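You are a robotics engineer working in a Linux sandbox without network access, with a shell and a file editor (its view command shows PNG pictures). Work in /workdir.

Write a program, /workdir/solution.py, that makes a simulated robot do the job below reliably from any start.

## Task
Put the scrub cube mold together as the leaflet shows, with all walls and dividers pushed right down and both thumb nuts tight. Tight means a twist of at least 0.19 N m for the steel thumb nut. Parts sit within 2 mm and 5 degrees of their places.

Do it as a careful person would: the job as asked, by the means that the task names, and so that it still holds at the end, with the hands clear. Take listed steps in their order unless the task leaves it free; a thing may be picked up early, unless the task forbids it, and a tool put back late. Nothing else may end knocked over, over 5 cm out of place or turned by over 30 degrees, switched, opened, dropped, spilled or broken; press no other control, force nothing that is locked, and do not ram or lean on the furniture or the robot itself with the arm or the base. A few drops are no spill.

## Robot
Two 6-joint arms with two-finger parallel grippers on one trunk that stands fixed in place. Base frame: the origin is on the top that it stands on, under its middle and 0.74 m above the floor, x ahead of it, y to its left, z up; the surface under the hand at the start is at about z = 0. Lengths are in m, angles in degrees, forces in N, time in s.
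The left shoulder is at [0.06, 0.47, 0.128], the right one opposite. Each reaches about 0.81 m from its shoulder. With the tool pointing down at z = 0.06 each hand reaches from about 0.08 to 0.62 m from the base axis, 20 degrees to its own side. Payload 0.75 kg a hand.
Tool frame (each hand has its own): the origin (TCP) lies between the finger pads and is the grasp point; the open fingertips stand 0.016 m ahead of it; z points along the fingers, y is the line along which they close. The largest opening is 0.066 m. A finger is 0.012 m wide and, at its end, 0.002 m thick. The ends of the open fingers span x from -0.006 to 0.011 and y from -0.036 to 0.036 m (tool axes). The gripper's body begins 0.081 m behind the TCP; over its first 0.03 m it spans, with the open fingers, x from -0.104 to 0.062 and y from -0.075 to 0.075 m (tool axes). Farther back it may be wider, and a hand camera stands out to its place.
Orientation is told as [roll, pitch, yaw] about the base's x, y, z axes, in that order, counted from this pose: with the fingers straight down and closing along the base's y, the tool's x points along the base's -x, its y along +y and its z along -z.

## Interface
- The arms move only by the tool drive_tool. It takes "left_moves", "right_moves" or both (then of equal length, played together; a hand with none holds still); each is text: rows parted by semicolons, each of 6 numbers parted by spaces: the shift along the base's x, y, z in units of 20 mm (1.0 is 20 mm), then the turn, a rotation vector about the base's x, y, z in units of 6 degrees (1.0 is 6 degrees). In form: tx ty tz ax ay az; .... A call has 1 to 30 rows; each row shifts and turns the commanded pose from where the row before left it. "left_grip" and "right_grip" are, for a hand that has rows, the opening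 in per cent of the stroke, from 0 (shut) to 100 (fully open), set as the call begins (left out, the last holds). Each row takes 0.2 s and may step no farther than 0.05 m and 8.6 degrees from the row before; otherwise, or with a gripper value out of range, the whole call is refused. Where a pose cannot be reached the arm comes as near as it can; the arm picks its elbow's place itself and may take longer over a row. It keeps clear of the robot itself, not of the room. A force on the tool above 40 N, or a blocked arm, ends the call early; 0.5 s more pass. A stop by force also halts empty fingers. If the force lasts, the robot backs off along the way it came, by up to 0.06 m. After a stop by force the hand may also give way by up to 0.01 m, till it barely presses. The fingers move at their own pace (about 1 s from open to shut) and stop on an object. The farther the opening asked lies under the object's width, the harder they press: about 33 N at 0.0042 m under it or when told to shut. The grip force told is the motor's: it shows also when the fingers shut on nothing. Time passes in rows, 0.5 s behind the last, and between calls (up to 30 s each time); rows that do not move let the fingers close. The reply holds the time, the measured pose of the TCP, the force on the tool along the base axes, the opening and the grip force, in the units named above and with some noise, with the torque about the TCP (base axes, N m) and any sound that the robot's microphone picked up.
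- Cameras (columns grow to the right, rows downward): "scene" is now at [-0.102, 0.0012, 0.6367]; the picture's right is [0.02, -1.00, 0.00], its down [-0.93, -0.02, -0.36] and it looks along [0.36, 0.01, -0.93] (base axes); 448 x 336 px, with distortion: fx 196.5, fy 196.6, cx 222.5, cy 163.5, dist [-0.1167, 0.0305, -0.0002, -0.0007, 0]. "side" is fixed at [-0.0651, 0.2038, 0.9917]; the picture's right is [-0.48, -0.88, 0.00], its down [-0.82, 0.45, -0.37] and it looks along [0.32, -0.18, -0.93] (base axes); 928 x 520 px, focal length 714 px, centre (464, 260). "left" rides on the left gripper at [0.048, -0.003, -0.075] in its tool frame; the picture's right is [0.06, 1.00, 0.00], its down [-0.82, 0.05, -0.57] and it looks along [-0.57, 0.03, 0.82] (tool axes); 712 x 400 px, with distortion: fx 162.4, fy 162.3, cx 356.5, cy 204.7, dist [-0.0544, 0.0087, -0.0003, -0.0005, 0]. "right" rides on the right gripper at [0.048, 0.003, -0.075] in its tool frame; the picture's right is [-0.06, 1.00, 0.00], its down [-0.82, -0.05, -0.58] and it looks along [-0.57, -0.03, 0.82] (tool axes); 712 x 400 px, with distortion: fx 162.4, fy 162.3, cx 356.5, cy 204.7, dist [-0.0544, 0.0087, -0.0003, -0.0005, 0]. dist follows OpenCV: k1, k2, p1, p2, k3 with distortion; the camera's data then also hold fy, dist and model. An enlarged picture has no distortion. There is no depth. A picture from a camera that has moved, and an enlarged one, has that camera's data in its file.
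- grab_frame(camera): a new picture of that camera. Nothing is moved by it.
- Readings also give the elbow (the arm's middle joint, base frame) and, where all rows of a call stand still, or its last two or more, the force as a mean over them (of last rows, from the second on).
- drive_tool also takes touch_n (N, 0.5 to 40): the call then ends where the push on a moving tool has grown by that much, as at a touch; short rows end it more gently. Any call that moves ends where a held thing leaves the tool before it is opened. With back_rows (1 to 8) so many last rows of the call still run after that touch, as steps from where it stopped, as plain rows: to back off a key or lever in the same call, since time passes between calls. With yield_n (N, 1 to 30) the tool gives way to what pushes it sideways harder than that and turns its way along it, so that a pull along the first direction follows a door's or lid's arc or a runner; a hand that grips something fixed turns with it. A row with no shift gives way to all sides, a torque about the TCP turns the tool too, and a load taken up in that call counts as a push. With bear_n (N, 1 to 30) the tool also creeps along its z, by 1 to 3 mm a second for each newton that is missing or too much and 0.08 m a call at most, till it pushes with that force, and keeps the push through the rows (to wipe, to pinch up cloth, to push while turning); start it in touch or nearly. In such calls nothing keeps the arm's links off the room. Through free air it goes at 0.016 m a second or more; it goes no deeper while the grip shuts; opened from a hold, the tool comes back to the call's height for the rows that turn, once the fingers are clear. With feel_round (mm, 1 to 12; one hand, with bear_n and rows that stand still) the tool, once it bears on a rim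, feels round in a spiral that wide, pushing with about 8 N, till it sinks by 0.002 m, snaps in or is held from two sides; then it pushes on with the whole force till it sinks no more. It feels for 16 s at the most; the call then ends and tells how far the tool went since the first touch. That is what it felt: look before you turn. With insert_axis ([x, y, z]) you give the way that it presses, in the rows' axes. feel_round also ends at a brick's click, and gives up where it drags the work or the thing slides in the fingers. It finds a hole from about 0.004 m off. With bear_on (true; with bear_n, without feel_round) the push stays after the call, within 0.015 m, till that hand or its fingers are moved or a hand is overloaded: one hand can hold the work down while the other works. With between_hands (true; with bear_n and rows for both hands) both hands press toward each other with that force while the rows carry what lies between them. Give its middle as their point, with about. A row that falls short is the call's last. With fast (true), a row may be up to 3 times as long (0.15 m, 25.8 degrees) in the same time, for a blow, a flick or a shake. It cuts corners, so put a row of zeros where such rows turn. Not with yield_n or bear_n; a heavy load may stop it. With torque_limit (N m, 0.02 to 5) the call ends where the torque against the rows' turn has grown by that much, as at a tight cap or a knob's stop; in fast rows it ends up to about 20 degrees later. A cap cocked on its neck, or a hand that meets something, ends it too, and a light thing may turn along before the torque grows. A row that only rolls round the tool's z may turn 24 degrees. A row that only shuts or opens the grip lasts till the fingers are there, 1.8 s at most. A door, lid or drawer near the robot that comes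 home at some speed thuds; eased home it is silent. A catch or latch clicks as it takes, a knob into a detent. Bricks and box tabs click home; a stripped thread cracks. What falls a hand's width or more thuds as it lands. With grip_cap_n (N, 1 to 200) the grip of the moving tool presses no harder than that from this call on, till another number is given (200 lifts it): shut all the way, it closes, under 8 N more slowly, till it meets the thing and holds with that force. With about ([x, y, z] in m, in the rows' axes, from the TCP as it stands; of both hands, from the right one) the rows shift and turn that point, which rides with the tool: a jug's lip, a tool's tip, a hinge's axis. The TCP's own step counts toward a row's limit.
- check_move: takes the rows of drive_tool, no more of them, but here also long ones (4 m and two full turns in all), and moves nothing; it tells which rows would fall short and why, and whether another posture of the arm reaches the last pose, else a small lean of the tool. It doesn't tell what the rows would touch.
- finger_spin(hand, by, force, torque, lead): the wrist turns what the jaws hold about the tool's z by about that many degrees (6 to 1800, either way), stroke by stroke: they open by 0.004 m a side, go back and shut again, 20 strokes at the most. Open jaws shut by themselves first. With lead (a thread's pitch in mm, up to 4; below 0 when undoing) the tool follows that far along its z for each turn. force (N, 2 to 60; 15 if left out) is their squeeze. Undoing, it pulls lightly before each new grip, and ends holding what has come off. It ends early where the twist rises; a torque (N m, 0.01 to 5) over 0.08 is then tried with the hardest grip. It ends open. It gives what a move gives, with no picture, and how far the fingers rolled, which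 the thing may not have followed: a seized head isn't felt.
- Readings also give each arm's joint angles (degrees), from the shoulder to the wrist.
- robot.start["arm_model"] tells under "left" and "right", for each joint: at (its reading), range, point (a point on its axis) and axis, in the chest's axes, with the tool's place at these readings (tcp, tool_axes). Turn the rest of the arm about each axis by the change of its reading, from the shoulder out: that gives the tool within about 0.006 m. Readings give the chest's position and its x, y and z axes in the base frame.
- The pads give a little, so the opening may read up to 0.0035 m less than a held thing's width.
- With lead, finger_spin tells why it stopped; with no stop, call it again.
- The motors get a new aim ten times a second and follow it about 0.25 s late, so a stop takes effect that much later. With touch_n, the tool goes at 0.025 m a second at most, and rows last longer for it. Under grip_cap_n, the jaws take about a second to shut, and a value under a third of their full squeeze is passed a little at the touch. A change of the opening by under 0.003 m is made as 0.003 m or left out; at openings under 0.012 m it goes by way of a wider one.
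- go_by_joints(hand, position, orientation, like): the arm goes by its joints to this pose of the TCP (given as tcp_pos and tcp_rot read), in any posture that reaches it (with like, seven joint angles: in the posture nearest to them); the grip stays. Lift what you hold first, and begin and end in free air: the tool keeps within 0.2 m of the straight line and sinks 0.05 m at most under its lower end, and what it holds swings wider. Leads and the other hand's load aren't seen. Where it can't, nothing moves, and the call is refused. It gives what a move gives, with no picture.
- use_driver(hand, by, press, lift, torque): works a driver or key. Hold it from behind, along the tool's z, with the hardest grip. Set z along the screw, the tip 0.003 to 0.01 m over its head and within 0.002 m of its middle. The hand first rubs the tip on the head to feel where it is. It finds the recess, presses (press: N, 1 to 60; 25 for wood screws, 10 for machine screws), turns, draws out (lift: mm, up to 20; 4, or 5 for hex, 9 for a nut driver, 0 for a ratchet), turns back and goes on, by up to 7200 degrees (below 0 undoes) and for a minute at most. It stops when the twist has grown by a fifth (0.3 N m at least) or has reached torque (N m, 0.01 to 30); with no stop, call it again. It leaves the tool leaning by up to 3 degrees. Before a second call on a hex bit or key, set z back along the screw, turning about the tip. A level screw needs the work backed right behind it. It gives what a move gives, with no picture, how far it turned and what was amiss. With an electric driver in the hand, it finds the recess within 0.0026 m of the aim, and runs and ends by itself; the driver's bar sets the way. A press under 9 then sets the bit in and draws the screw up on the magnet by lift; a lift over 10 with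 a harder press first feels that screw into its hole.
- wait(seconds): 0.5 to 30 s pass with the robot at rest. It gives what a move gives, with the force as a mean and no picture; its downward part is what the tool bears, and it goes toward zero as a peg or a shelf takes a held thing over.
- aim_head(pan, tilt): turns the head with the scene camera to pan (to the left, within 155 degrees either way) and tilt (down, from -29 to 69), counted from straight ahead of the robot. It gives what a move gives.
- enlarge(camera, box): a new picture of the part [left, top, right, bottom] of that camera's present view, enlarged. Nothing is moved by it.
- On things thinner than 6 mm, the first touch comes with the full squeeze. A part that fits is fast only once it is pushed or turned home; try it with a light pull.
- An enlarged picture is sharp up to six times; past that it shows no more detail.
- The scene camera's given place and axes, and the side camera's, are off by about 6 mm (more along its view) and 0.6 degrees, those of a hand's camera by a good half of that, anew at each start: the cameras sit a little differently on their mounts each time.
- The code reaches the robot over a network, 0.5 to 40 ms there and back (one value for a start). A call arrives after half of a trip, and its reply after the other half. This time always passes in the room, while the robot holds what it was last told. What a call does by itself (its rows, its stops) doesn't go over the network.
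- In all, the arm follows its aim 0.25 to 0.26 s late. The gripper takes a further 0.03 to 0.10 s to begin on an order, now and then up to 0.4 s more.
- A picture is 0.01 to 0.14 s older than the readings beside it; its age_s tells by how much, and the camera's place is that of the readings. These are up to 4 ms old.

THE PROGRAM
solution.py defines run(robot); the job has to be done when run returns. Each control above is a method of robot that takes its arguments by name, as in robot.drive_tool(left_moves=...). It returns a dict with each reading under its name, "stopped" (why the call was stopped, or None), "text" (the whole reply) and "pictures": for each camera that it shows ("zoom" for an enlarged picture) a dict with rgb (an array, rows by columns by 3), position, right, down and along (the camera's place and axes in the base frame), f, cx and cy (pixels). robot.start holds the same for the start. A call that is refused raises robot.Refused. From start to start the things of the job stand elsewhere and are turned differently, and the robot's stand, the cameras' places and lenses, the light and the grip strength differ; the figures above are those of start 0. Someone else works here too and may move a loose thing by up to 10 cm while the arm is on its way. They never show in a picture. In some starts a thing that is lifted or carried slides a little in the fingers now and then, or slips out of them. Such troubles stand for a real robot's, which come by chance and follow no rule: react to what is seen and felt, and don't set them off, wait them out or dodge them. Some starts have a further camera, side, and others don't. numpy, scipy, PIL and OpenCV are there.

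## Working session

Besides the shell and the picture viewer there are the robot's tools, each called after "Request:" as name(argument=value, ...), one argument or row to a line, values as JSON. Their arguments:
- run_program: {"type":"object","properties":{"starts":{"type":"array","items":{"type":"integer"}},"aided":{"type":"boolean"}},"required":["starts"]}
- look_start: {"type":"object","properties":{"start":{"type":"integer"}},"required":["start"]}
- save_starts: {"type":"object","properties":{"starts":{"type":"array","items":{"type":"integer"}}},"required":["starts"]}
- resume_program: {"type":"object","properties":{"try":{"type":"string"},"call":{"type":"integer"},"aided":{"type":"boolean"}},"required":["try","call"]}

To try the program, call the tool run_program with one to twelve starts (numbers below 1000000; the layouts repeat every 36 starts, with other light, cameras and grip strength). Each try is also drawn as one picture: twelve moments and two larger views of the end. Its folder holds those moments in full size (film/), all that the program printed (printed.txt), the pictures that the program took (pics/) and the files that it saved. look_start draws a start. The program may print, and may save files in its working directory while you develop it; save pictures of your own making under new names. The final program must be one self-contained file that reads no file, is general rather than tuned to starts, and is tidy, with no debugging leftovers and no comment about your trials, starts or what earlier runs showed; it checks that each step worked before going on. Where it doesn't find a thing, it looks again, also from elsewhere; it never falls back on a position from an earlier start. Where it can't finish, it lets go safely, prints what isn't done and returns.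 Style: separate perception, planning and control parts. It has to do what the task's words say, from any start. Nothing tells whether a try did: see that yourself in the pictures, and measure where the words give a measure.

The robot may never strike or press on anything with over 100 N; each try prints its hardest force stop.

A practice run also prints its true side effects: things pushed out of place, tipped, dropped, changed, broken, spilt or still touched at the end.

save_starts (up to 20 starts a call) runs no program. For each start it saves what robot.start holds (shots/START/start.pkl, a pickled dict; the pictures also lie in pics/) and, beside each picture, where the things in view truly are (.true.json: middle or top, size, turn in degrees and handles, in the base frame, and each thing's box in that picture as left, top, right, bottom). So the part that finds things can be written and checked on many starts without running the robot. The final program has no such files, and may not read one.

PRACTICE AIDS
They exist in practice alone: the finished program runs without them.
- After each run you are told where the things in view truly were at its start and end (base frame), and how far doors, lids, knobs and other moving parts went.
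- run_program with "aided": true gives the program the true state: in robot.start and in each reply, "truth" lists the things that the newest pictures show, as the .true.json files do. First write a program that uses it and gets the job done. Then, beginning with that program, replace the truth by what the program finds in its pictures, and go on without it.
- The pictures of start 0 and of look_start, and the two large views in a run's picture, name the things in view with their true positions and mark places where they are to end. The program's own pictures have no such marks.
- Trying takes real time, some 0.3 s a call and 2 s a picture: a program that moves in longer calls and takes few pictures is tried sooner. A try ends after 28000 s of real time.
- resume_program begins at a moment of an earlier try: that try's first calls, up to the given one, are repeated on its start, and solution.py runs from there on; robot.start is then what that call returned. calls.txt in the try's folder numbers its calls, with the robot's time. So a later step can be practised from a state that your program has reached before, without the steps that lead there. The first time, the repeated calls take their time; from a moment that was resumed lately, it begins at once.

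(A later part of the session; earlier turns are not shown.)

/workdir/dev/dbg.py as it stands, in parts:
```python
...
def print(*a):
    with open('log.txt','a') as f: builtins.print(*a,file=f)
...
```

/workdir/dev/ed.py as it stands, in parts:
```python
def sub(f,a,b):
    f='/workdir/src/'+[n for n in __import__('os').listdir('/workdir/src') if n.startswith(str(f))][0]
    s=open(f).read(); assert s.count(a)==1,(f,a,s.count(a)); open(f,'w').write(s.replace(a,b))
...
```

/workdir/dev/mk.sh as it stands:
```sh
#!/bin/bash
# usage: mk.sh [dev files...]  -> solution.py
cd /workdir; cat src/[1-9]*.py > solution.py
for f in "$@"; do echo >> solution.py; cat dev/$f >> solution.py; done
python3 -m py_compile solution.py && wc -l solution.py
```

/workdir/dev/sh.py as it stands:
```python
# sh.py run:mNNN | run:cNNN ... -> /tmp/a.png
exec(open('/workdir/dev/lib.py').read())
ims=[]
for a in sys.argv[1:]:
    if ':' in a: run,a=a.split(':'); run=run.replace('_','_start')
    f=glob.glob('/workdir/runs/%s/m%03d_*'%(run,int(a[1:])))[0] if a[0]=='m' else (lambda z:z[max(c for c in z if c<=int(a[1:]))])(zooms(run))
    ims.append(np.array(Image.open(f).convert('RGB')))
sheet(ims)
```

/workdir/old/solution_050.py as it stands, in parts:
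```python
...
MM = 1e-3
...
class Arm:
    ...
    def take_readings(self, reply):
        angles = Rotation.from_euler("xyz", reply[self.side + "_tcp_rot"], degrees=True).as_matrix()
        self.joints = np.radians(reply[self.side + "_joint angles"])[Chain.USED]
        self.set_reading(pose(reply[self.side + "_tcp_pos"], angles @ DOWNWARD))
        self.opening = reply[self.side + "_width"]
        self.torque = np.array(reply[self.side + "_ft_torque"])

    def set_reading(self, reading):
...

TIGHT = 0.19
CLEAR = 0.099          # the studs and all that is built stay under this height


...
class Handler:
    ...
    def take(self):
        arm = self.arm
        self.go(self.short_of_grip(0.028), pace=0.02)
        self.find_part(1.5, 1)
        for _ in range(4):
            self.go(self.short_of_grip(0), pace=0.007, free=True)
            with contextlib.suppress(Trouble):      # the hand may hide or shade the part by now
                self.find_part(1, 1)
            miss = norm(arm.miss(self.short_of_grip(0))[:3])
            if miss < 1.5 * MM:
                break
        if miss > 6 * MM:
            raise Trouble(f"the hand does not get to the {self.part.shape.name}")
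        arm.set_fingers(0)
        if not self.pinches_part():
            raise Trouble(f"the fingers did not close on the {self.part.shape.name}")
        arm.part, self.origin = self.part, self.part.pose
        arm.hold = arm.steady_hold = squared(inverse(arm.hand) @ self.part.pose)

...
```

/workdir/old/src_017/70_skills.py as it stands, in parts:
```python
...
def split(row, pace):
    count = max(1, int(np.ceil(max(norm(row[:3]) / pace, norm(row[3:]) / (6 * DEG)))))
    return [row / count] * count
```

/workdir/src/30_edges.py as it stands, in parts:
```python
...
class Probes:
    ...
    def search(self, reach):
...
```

View /tmp/a.png

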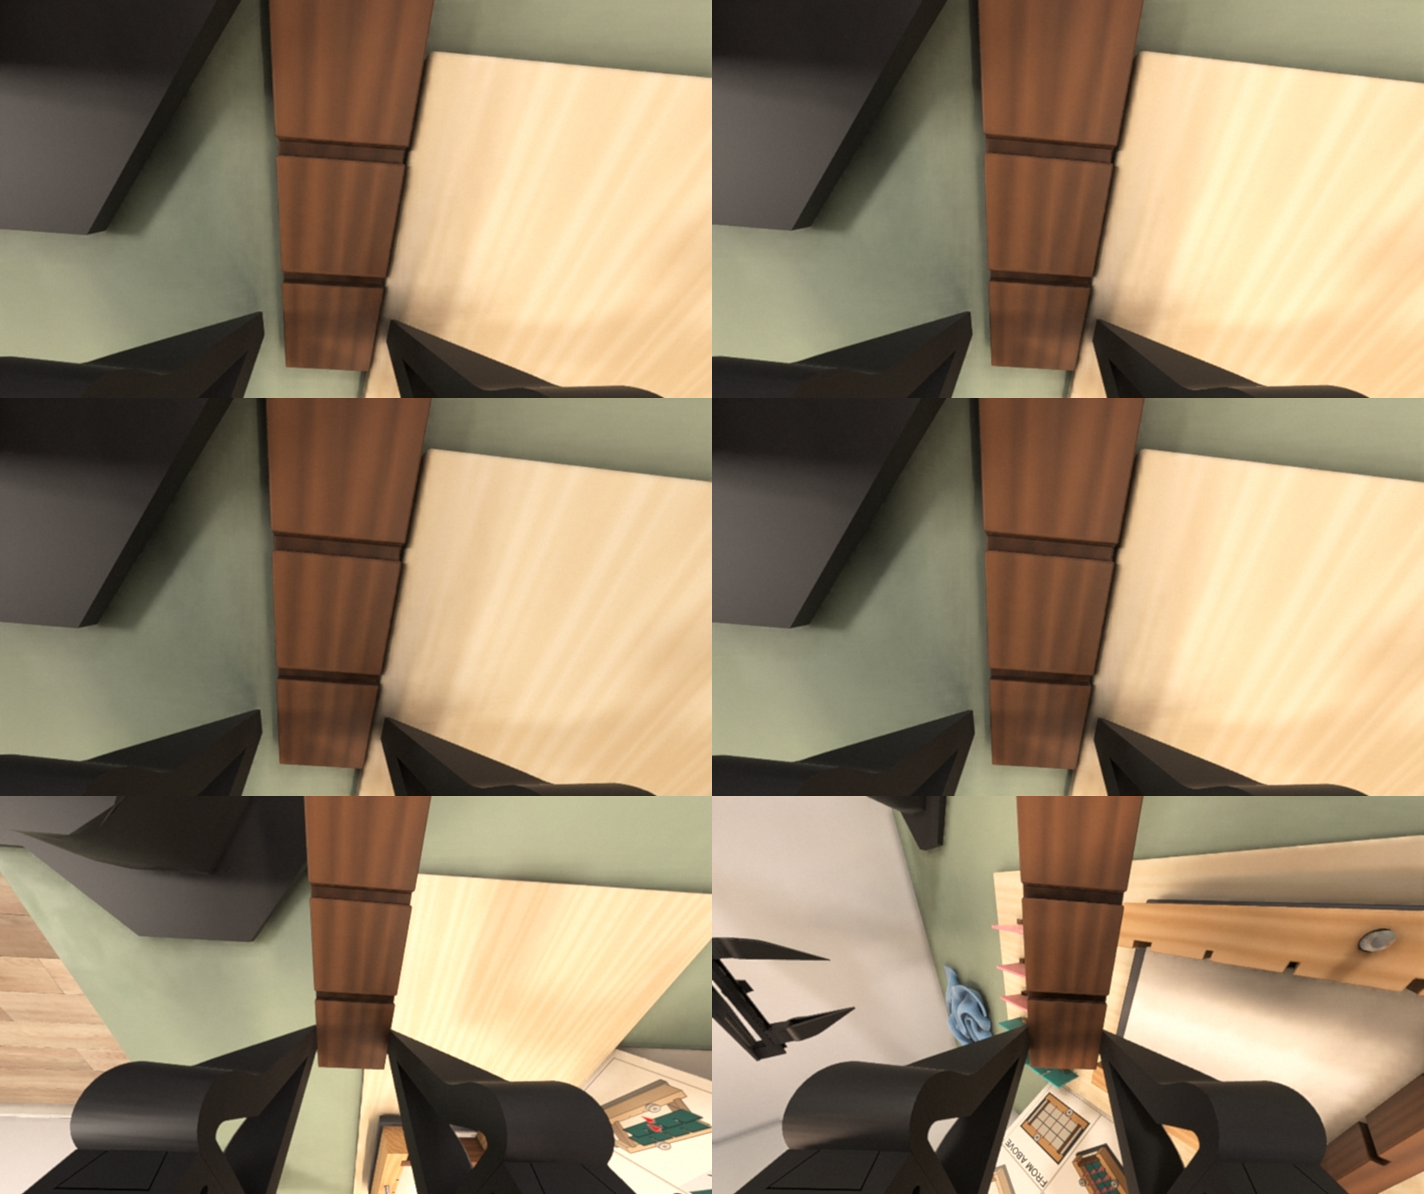

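```bash
cd /workdir; python - <<'E'
for r in ('311','300','302'):
    L=[l.split() for l in open(f'runs/050_start{r}/calls.txt')]
    s='';t0=0
    for w in L[67:560]:
        t=float(w[1]); c={'drive_tool':'d','enlarge':'e','go_by_joints':'J'}.get(w[3],'?')
        s+= f' [{w[0]}@{t:.0f}]' if c=='J' else c
        t0=t
    print(r,s,'\n')
E
grep -n "force" dev/*.py | head
```

```text
311  [68@51]d [70@55]dedededddedededddddeddedededdedddddeee [109@86]dededd [116@94]deeeeeeeeeeeeeeeeeee [137@120]dedededddedededddeddedededdeddedddddeee [177@156]dededededddedeeedeeedddddeeedeeedeeeddeeedddddeee [227@194]dedededddedde [241@211]dedededdd [251@222]ddddedeeedeeeddddddddeeedeeedeeedeeedddeeedddddeee [302@264]d [304@267]dedededddedededdddeddeddeddddddeddddddeddddddeddddddeddddddedddddddedddd [377@367]ddeddddddddddddddedddeee [402@385]dedededddedededdddeddeddeddddddedddddddeddddddedddddddddeddddddeddddddedddd [478@490]ddedddddedddeee [494@504]d [496@508]dedededddedeeedeeeddddddddeeedddddddeeeddddeeedddddeeedddddddeee 

300  [68@51]d [70@57]dedededddedededdeddedededdedddddeee [106@88]dedededddedededdddededddedddeddedededdedddedddddeee [158@130]dedededddedeeedeeeddddddeeedeeedeeedeeeddeeedddddeee [211@169]dedededddedeeedeeedddddeeedeeedeeedeeeddeeedddddeee [263@208]dededdd [271@218]deeeeeeeeeeeeeeeeeeeeeeeeeeeeeeeeeeeeeeeeeeee [317@242]dededededededddeddededdeddeddedddddddddedddddddddeddddddedddddddedddddddeddddddddedddd [404@368]ddeddddddddddddddddedddeee [431@389]d [433@393]dedededdddddd [447@413]d [449@418]dedededddedededdeddeddeddddddeddddddedddddddedddddddeddddddddeddddddedddd [523@519]ddedddddedddeee [539@533]d [541@537]dedededddedeeedeeed 

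302  [68@51]d [70@56]dedededdd [80@65]dd [83@71]deeeeeeeeeeeeeeeeeeeeeeeeeeeee [114@108]dedededddedededddddedddedededdedddddeee [154@141]dedededddedededddddededdedededdedddedddddeee [199@175]dedededddedeeedeeeddddddddeeedeeedeeedeeeddeeedddddeee [254@217]dedededddedeeedeeeddddeeedeeedeeedeeeddeeedddddeee [305@253]dededdd [313@261]deeeeeeeeeeeeeeeeeeeeeeeeeeeeeeeeeeeeeeeeeeee [359@285]dedededddeddededdddedddddeddeddddddeddddddeddddddedddddddeddddddedddddddddedddd [439@396]ddeddddddddddddedddeee [462@413]d [464@415]dedededdddddd [478@434]d [480@438]dedededddedededdeddeddeddddddddeddddddedddddddddeddddddeddddddedddddddddeddddd [559@552]d 

dev/base0.py:32:        print(tag, h, 't%.1f' % s.r['time'], 'cmd', np.round(pc * 1000, 1), 'err', np.round((p - pc) * 1000, 1), np.round(np.degrees(Rot.from_matrix(R @ Rc.T).as_rotvec()), 1), 'F', s.r[h + '_ft_force'], 'w', s.r[h+'_width'])
dev/c7.py:38:        o=off(a,goal); print('   ',fs(o),a.force,a.torque)
dev/c7.py:39:        if stall>=3 or a.force[2]>14: break
dev/c7.py:41:        a.drive([m]); stall=stall+1 if o[2]-off(a,goal)[2]<0.0005 and a.force[2]>6 else 0
dev/dbg.py:85:    print('   ',fr.f_code.co_name[:4],L.get('stalls',' '),fs(s.offset()),'c%d'%a.robot.n,'F%.0f,%.0f,%.1f'%tuple(a.force),'#%d %.2f'%_last['hold'],'v%d'%_last.get('holdv',0),'#%d %.2f'%_last['mold'],_true(s.arm.robot,s.part))
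dev/dbg.py:133:def _tr2(s,reply): _tr(s,reply); s.force=np.array(reply[s.side+'_ft_force']); _TW.append(s.torque[2])
dev/e10.py:9:        print('#%d'%dump(m,tag),tag,'t%.0f'%P.last['time'],'nut',(nut.centre-g[:3,3])/MM,'hand',(a.hand[:3,3]-g[:3,3])/MM,'tilt',a.hand[:2,2]/DEG,'mold yaw %.1f'%(heading(kit.base.pose[:3,0])/DEG),'%.2f'%m.support,'w%.0f'%(a.joints[5]/DEG),a.force,a.torque[2],a.opening)
dev/e12.py:9:            L.append((a.side,ph,rep['time'],a.chain.solve(a.command,a.joints),a.joints.copy(),np.r_[a.force,a.torque],a.chain.forward(a.joints)[1],np.radians(rep[a.side+'_joint angles'])[Chain.USED]))
dev/e18.py:4:    tq=s.chain.forward(s.joints)[1].T@np.r_[s.force,s.torque]
dev/e5.py:55:        print(z,fs(step_between(goal,L.hand@L.hold)),L.force,L.torque)
```

```bash
cd /workdir && python dev/sh.py 050_311:c111 c113 050_300:c265 c268 050_302:c307 c310 && cp /tmp/a.png /tmp/b.png && python dev/sh.py 050_302:c77 c86 c116 050_300:c319 c361 050_302:c361 && ls runs/050_start302/pics | sed -n 1,12p; grep -n "def zooms" -A8 dev/lib.py
```

```text
000_left.json
000_left.png
000_right.json
000_right.png
000_scene.json
000_scene.png
000_side.json
000_side.png
007_scene.json
007_scene.png
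008_zoom.json
008_zoom.png
38:def zooms(run):
39-    calls=[int(l.split()[0]) for l in open(f'/workdir/runs/{run}/calls.txt') if 'enlarge' in l]
40-    files=sorted(glob.glob(f'/workdir/runs/{run}/pics/*_zoom.png'),key=lambda f:int(f.split('/')[-1].split('_')[0]))
41-    return dict(zip(calls[-len(files):],files))
42-def picture(f):
43-    d=json.load(open(f[:-4]+'.json')); d['rgb']=np.array(Image.open(f).convert('RGB')); return d
44-class Replay:
45-    def __init__(s,run): s.z=zooms(run); s.n=0
46-    def enlarge(s,**k): return {'pictures':{'zoom':picture(s.z[s.n])}}
```

View /tmp/b.png

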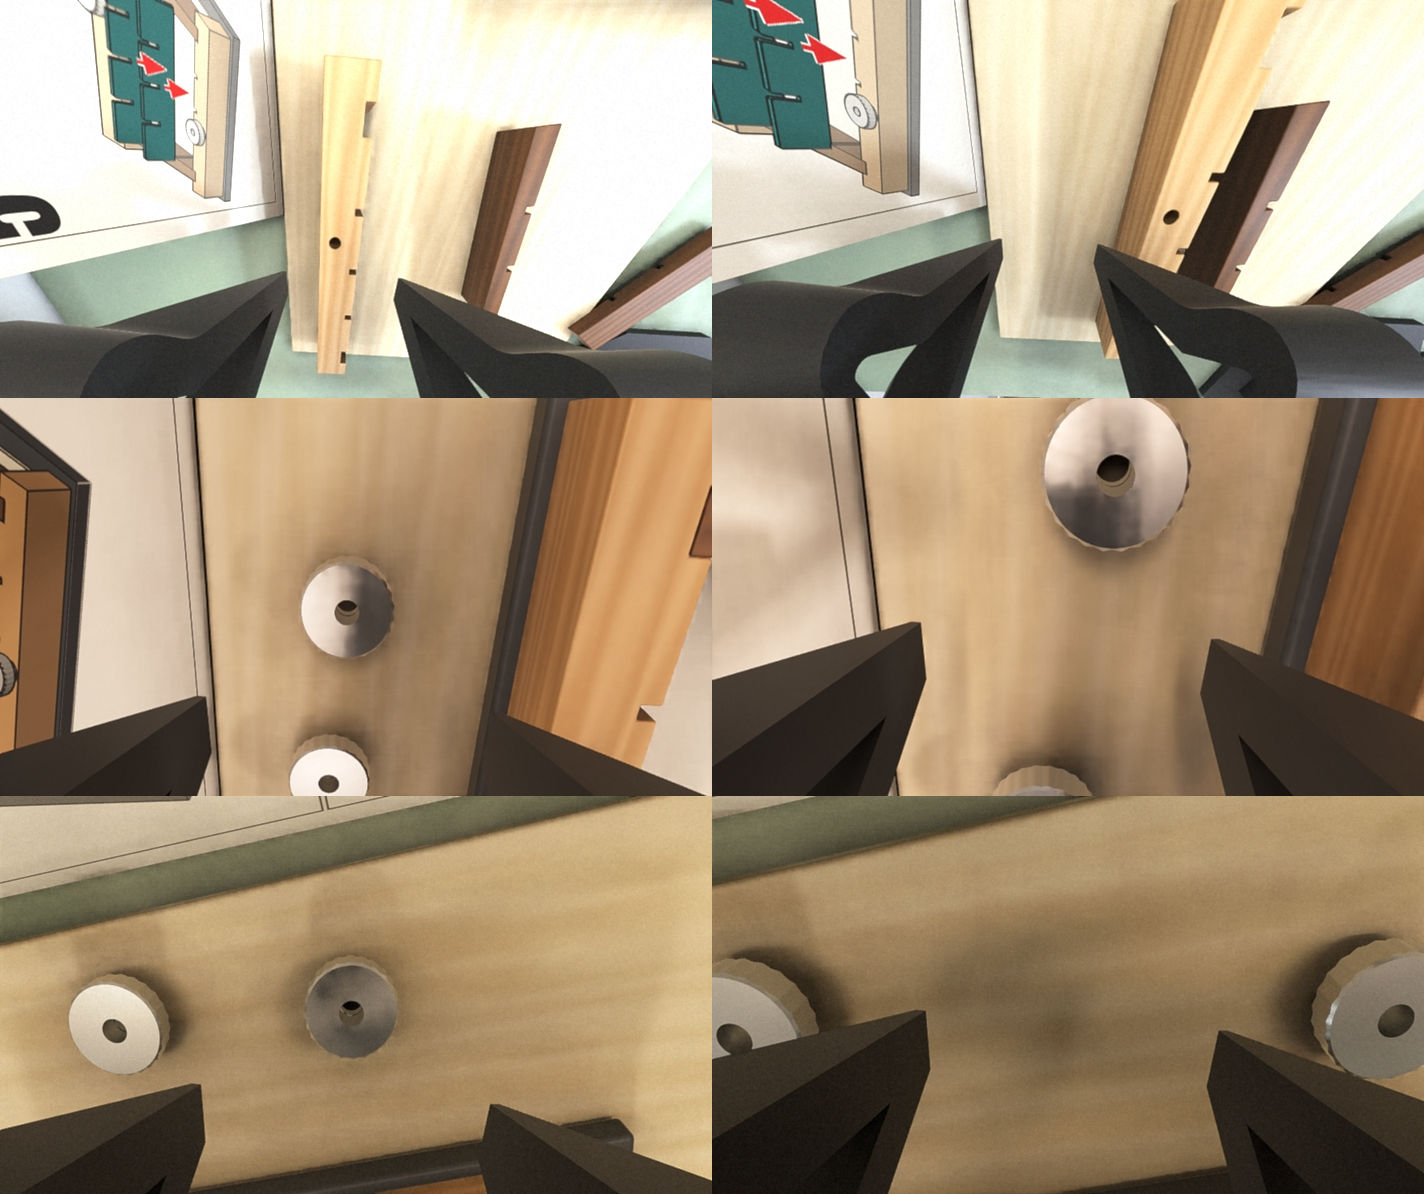

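View /tmp/a.png

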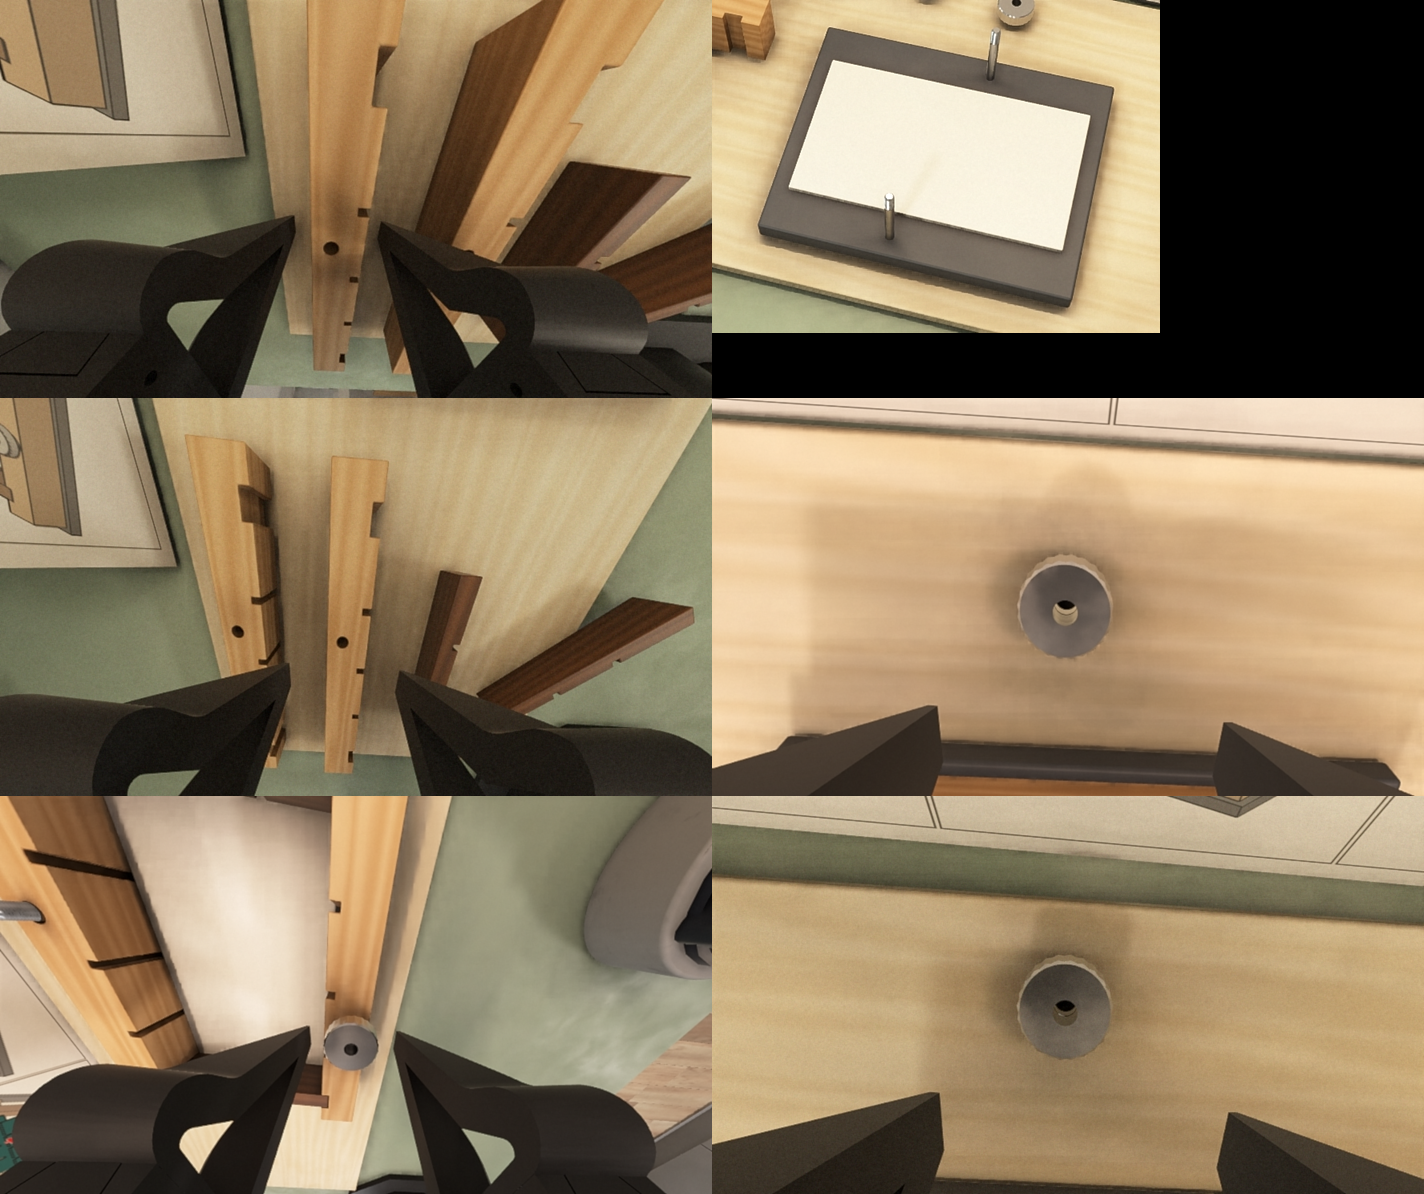

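```bash
cd /workdir && python - <<'E'
import glob,re,numpy as np
D={}
for f in glob.glob('runs/04[89]*/log.txt'):
    for l in open(f):
        m=re.search(r' F(-?\d+),(-?\d+),(-?[\d.]+) ',l)
        if m:
            w=l.split(); k=w[0]+(w[1] if w[0]=='lowe' else '')
            D.setdefault(k,[]).append(float(m.group(3)))
for k,v in D.items(): print(k,len(v),np.percentile(v,[0,5,50,90,95,99,100]).round(1))
E
cat > solution.py <<'E'
def run(robot):
    s = robot.start
    print(s.get("stopped"), {k: s[k] for k in s if k.startswith("left_") and "joint" not in k and "elbow" not in k})
E
```

```text
carr 242 [-6.2 -5.  -2.9  0.3  0.7  1.5  3.6]
lowe0 1491 [-4.3 -1.3  3.7 10.1 13.  15.7 25. ]
insp 242 [-7.6 -6.4 -3.3  0.1  0.5  1.1  1.7]
nut_ 399 [-7.5 -3.1 -0.8  0.7  1.2  1.9  3.2]
lowe1 14 [-1.9 -1.8  2.2  7.8  8.6  9.5  9.7]
lowe2 7 [-0.9 -0.1  4.1  7.9  8.1  8.3  8.4]
lowe3 1 [1.8 1.8 1.8 1.8 1.8 1.8 1.8]
lowe4 1 [0.6 0.6 0.6 0.6 0.6 0.6 0.6]
```

Request:
resume_program(
  try="050_start321",
  call=204,
)

```text
start 321: the program ran to its end; ended at 158 s after 0 calls; force stops 0; side effects: mould board is still touched; picture: runs/053_start321/film.png
truly, at the start (base frame, m): long mold wall middle [0.432, 0.307, 0.029], turned -90.0 degrees; short mold wall middle [0.307, 0.307, 0.027], turned -90.0 degrees; long divider middle [0.391, -0.15, 0.031], turned -90.0 degrees; long mold wall middle [0.37, 0.307, 0.029], turned -90.0 degrees; short mold wall middle [0.183, 0.377, 0.006], turned 90.0 degrees; long divider middle [0.436, -0.15, 0.031], turned -90.0 degrees; short divider middle [0.258, -0.15, 0.031], turned -90.0 degrees; short divider middle [0.303, -0.15, 0.031], turned -90.0 degrees; short divider middle [0.346, -0.15,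 0.031], turned -90.0 degrees; steel thumb nut middle [0.425, 0.043, 0.017], turned 88.0 degrees; steel thumb nut middle [0.434, 0.11, 0.017], turned 0.0 degrees; mold base middle [0.307, 0.075, 0.043], turned -90.0 degrees; mold parts board middle [0.337, 0.075, 0.011], turned -90.0 degrees; mold leaflet middle [0.57, 0.075, 0.133], turned -90.0 degrees
truly, at the end (base frame, m): long mold wall middle [0.244, 0.075, 0.045], turned 90.0 degrees; short mold wall middle [0.306, 0.149, 0.047], turned 0.0 degrees; long divider middle [0.391, -0.15, 0.031], turned -90.0 degrees; long mold wall middle [0.371, 0.075, 0.045], turned -91.0 degrees; short mold wall middle [0.183, 0.377, 0.006], turned 90.0 degrees; long divider middle [0.436, -0.15, 0.031], turned -90.0 degrees; short divider middle [0.258, -0.15, 0.031], turned -90.0 degrees; short divider middle [0.303, -0.15, 0.031], turned -90.0 degrees; short divider middle [0.346, -0.15, 0.031], turned -90.0 degrees; steel thumb nut middle [0.425, 0.043, 0.017], turned 88.0 degrees; steel thumb nut middle [0.434, 0.11, 0.017], turned 0.0 degrees; mold base middle [0.307, 0.075, 0.043], turned -90.0 degrees; mold parts board middle [0.337, 0.075, 0.011], turned -90.0 degrees
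None {'left_tcp_pos': [0.178, 0.3341, 0.0257], 'left_tcp_rot': [-1.9, -1.9, -89.0], 'left_ft_force': [-2.0, 1.5, 13.3], 'left_ft_torque': [0.29, -0.01, -0.06], 'left_width': 0.0496, 'left_grasp_force': 0.1}
```

```bash
cd /workdir && cp old/solution_050.py solution.py && md5sum solution.py; sed -n 120,150p dev/dbg.py; cat dev/e17.py; cat dev/ed.py
```

```text
b1c7f310a62bf18a0314273ff2b8b9a4  solution.py
    for a in job.arms: job.park(a)
def run(robot):
    try: run1(robot)
    except Exception: print('CRASH',traceback.format_exc()); raise
_restore=restore
def restore(*a):
    P,j=_restore(*a)
    for arm in j.arms:
        arm.__dict__.setdefault('cast',np.ones(3)); j.survey.__dict__.setdefault('cast',np.ones(3))
        if not hasattr(arm,'lead'): arm.lead=Lead()
        if not hasattr(arm,'tried_grips'): arm.tried_grips=[]
    return P,j
_tr=Arm.take_readings
def _tr2(s,reply): _tr(s,reply); s.force=np.array(reply[s.side+'_ft_force']); _TW.append(s.torque[2])
Arm.take_readings=_tr2; _TW=[]
_wrap(NutFitter,'twist_tight',before=lambda s:_TW.clear(),after=lambda s,r:print('  TWISTS',r,np.array(_TW)))
_fc=first_confirmed
def first_confirmed(ms,good=.8):
    L=[]; r=_fc((L.append(m) or m for m in ms),good); fr=sys._getframe(1); names=[]
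    while fr and len(names)<3:
        if fr.f_code.co_name not in('g','_fp2','_fp4'): names.append(fr.f_code.co_name)
        fr=fr.f_back
    m=max(L,key=lambda m:m.support); _sup('<'.join(names),m.bodies[0].shape.name,m.support); return r
def _sup(where,name,v):
    with open('sup.txt','a') as f: builtins.print(JOB.survey.robot.n if JOB else 0,where,name.replace(' ','_'),'%.3f'%v,file=f)
_mh=measure_hold
def measure_hold(arm,*a):
    r=_mh(arm,*a); _sup('hold',arm.part.shape.name,_last['hold'][1]); return r
for _k in ('measure_fingers','measure_hand'):
    def _g(*a,_f=_G[_k],_k=_k):
        r=_f(*a); _sup(_k,'-',_M[-1][0].support); return r
def run1(robot):
    global JOB
    P=Proxy(robot); JOB=j=Job(P); j.prepare(); finish(j)
def sub(f,a,b):
    f='/workdir/src/'+[n for n in __import__('os').listdir('/workdir/src') if n.startswith(str(f))][0]
    s=open(f).read(); assert s.count(a)==1,(f,a,s.count(a)); open(f,'w').write(s.replace(a,b))
def span(f,a,b,new):
    f='/workdir/src/'+[n for n in __import__('os').listdir('/workdir/src') if n.startswith(str(f))][0]
    s=open(f).read(); assert s.count(a)==1,(f,a,s.count(a)); i=s.index(a); k=s.index(b,i+1); open(f,'w').write(s[:i]+new+s[k:])
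```

```bash
cd /workdir && python - <<'E'
exec(open('dev/ed.py').read())
sub(50,'''        self.torque = np.array(reply[self.side + "_ft_torque"])
''','''        self.force, self.torque = reply[self.side + "_ft_force"], reply[self.side + "_ft_torque"]
''')
sub(70,'''TIGHT = 0.19
''','''TIGHT = 0.19
RESTING = 12           # with more upward force than this, the fingers rest on something
''')
sub(70,'''            if miss < 1.5 * MM:
''','''            if miss < 1.5 * MM or arm.force[2] > RESTING:
''')
E
grep -n "\.torque\|\.force" src/*.py; dev/mk.sh; diff old/solution_050.py solution.py
```

```text
src/50_arm.py:132:        self.force, self.torque = reply[self.side + "_ft_force"], reply[self.side + "_ft_torque"]
src/70_skills.py:85:            if miss < 1.5 * MM or arm.force[2] > RESTING:
src/70_skills.py:292:            twists.append(arm.torque[2])
2139 solution.py
1542c1542
<         self.torque = np.array(reply[self.side + "_ft_torque"])
---
>         self.force, self.torque = reply[self.side + "_ft_force"], reply[self.side + "_ft_torque"]
1675a1676
> RESTING = 12           # with more upward force than this, the fingers rest on something
1754c1755
<             if miss < 1.5 * MM:
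---
>             if miss < 1.5 * MM or arm.force[2] > RESTING:
```

Request:
run_program(
  starts=[321],
  aided=false,
)

```text
start 321: the program ran to its end; ended at 757 s after 855 calls; force stops 0; side effects: none; picture: runs/054_start321/film.png
truly, at the start (base frame, m): long mold wall middle [0.432, 0.307, 0.029], turned -90.0 degrees; short mold wall middle [0.307, 0.307, 0.027], turned -90.0 degrees; long divider middle [0.391, -0.15, 0.031], turned -90.0 degrees; long mold wall middle [0.37, 0.307, 0.029], turned -90.0 degrees; short mold wall middle [0.183, 0.377, 0.006], turned 90.0 degrees; long divider middle [0.436, -0.15, 0.031], turned -90.0 degrees; short divider middle [0.258, -0.15, 0.031], turned -90.0 degrees; short divider middle [0.303, -0.15, 0.031], turned -90.0 degrees; short divider middle [0.346, -0.15, 0.031], turned -90.0 degrees; steel thumb nut middle [0.425, 0.043, 0.017], turned 88.0 degrees; steel thumb nut middle [0.434, 0.11, 0.017], turned 0.0 degrees; mold base middle [0.307, 0.075, 0.043], turned -90.0 degrees; mold parts board middle [0.337, 0.075, 0.011], turned -90.0 degrees; mold leaflet middle [0.57, 0.075, 0.133], turned -90.0 degrees
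truly, at the end (base frame, m): long mold wall middle [0.242, 0.077, 0.045], turned 91.0 degrees; short mold wall middle [0.304, 0.153, 0.047], turned 1.0 degrees; long divider middle [0.288, 0.078, 0.051], turned -89.0 degrees; long mold wall middle [0.369, 0.08, 0.045], turned -89.0 degrees; short mold wall middle [0.308, 0.003, 0.047], turned -179.0 degrees; long divider middle [0.323, 0.078, 0.051], turned -89.0 degrees; short divider middle [0.305, 0.113, 0.051], turned 1.0 degrees; short divider middle [0.306, 0.078, 0.051], turned 1.0 degrees; short divider middle [0.307, 0.043, 0.051], turned -179.0 degrees; steel thumb nut middle [0.239, 0.094, 0.073], turned -39.0 degrees; steel thumb nut middle [0.372, 0.062, 0.073], turned -149.0 degrees
Looking afresh: the thumb nut is not where it was.
The mold is put together: walls and dividers are right down and both nuts are tight.
```

```bash
cd /workdir && cp solution.py old/solution_054.py && python -c "print([s%36 for s in (393,419,394,433,434,436,440,441,443,448,452,457)])"
```

```text
[33, 23, 34, 1, 2, 4, 8, 9, 11, 16, 20, 25]
```

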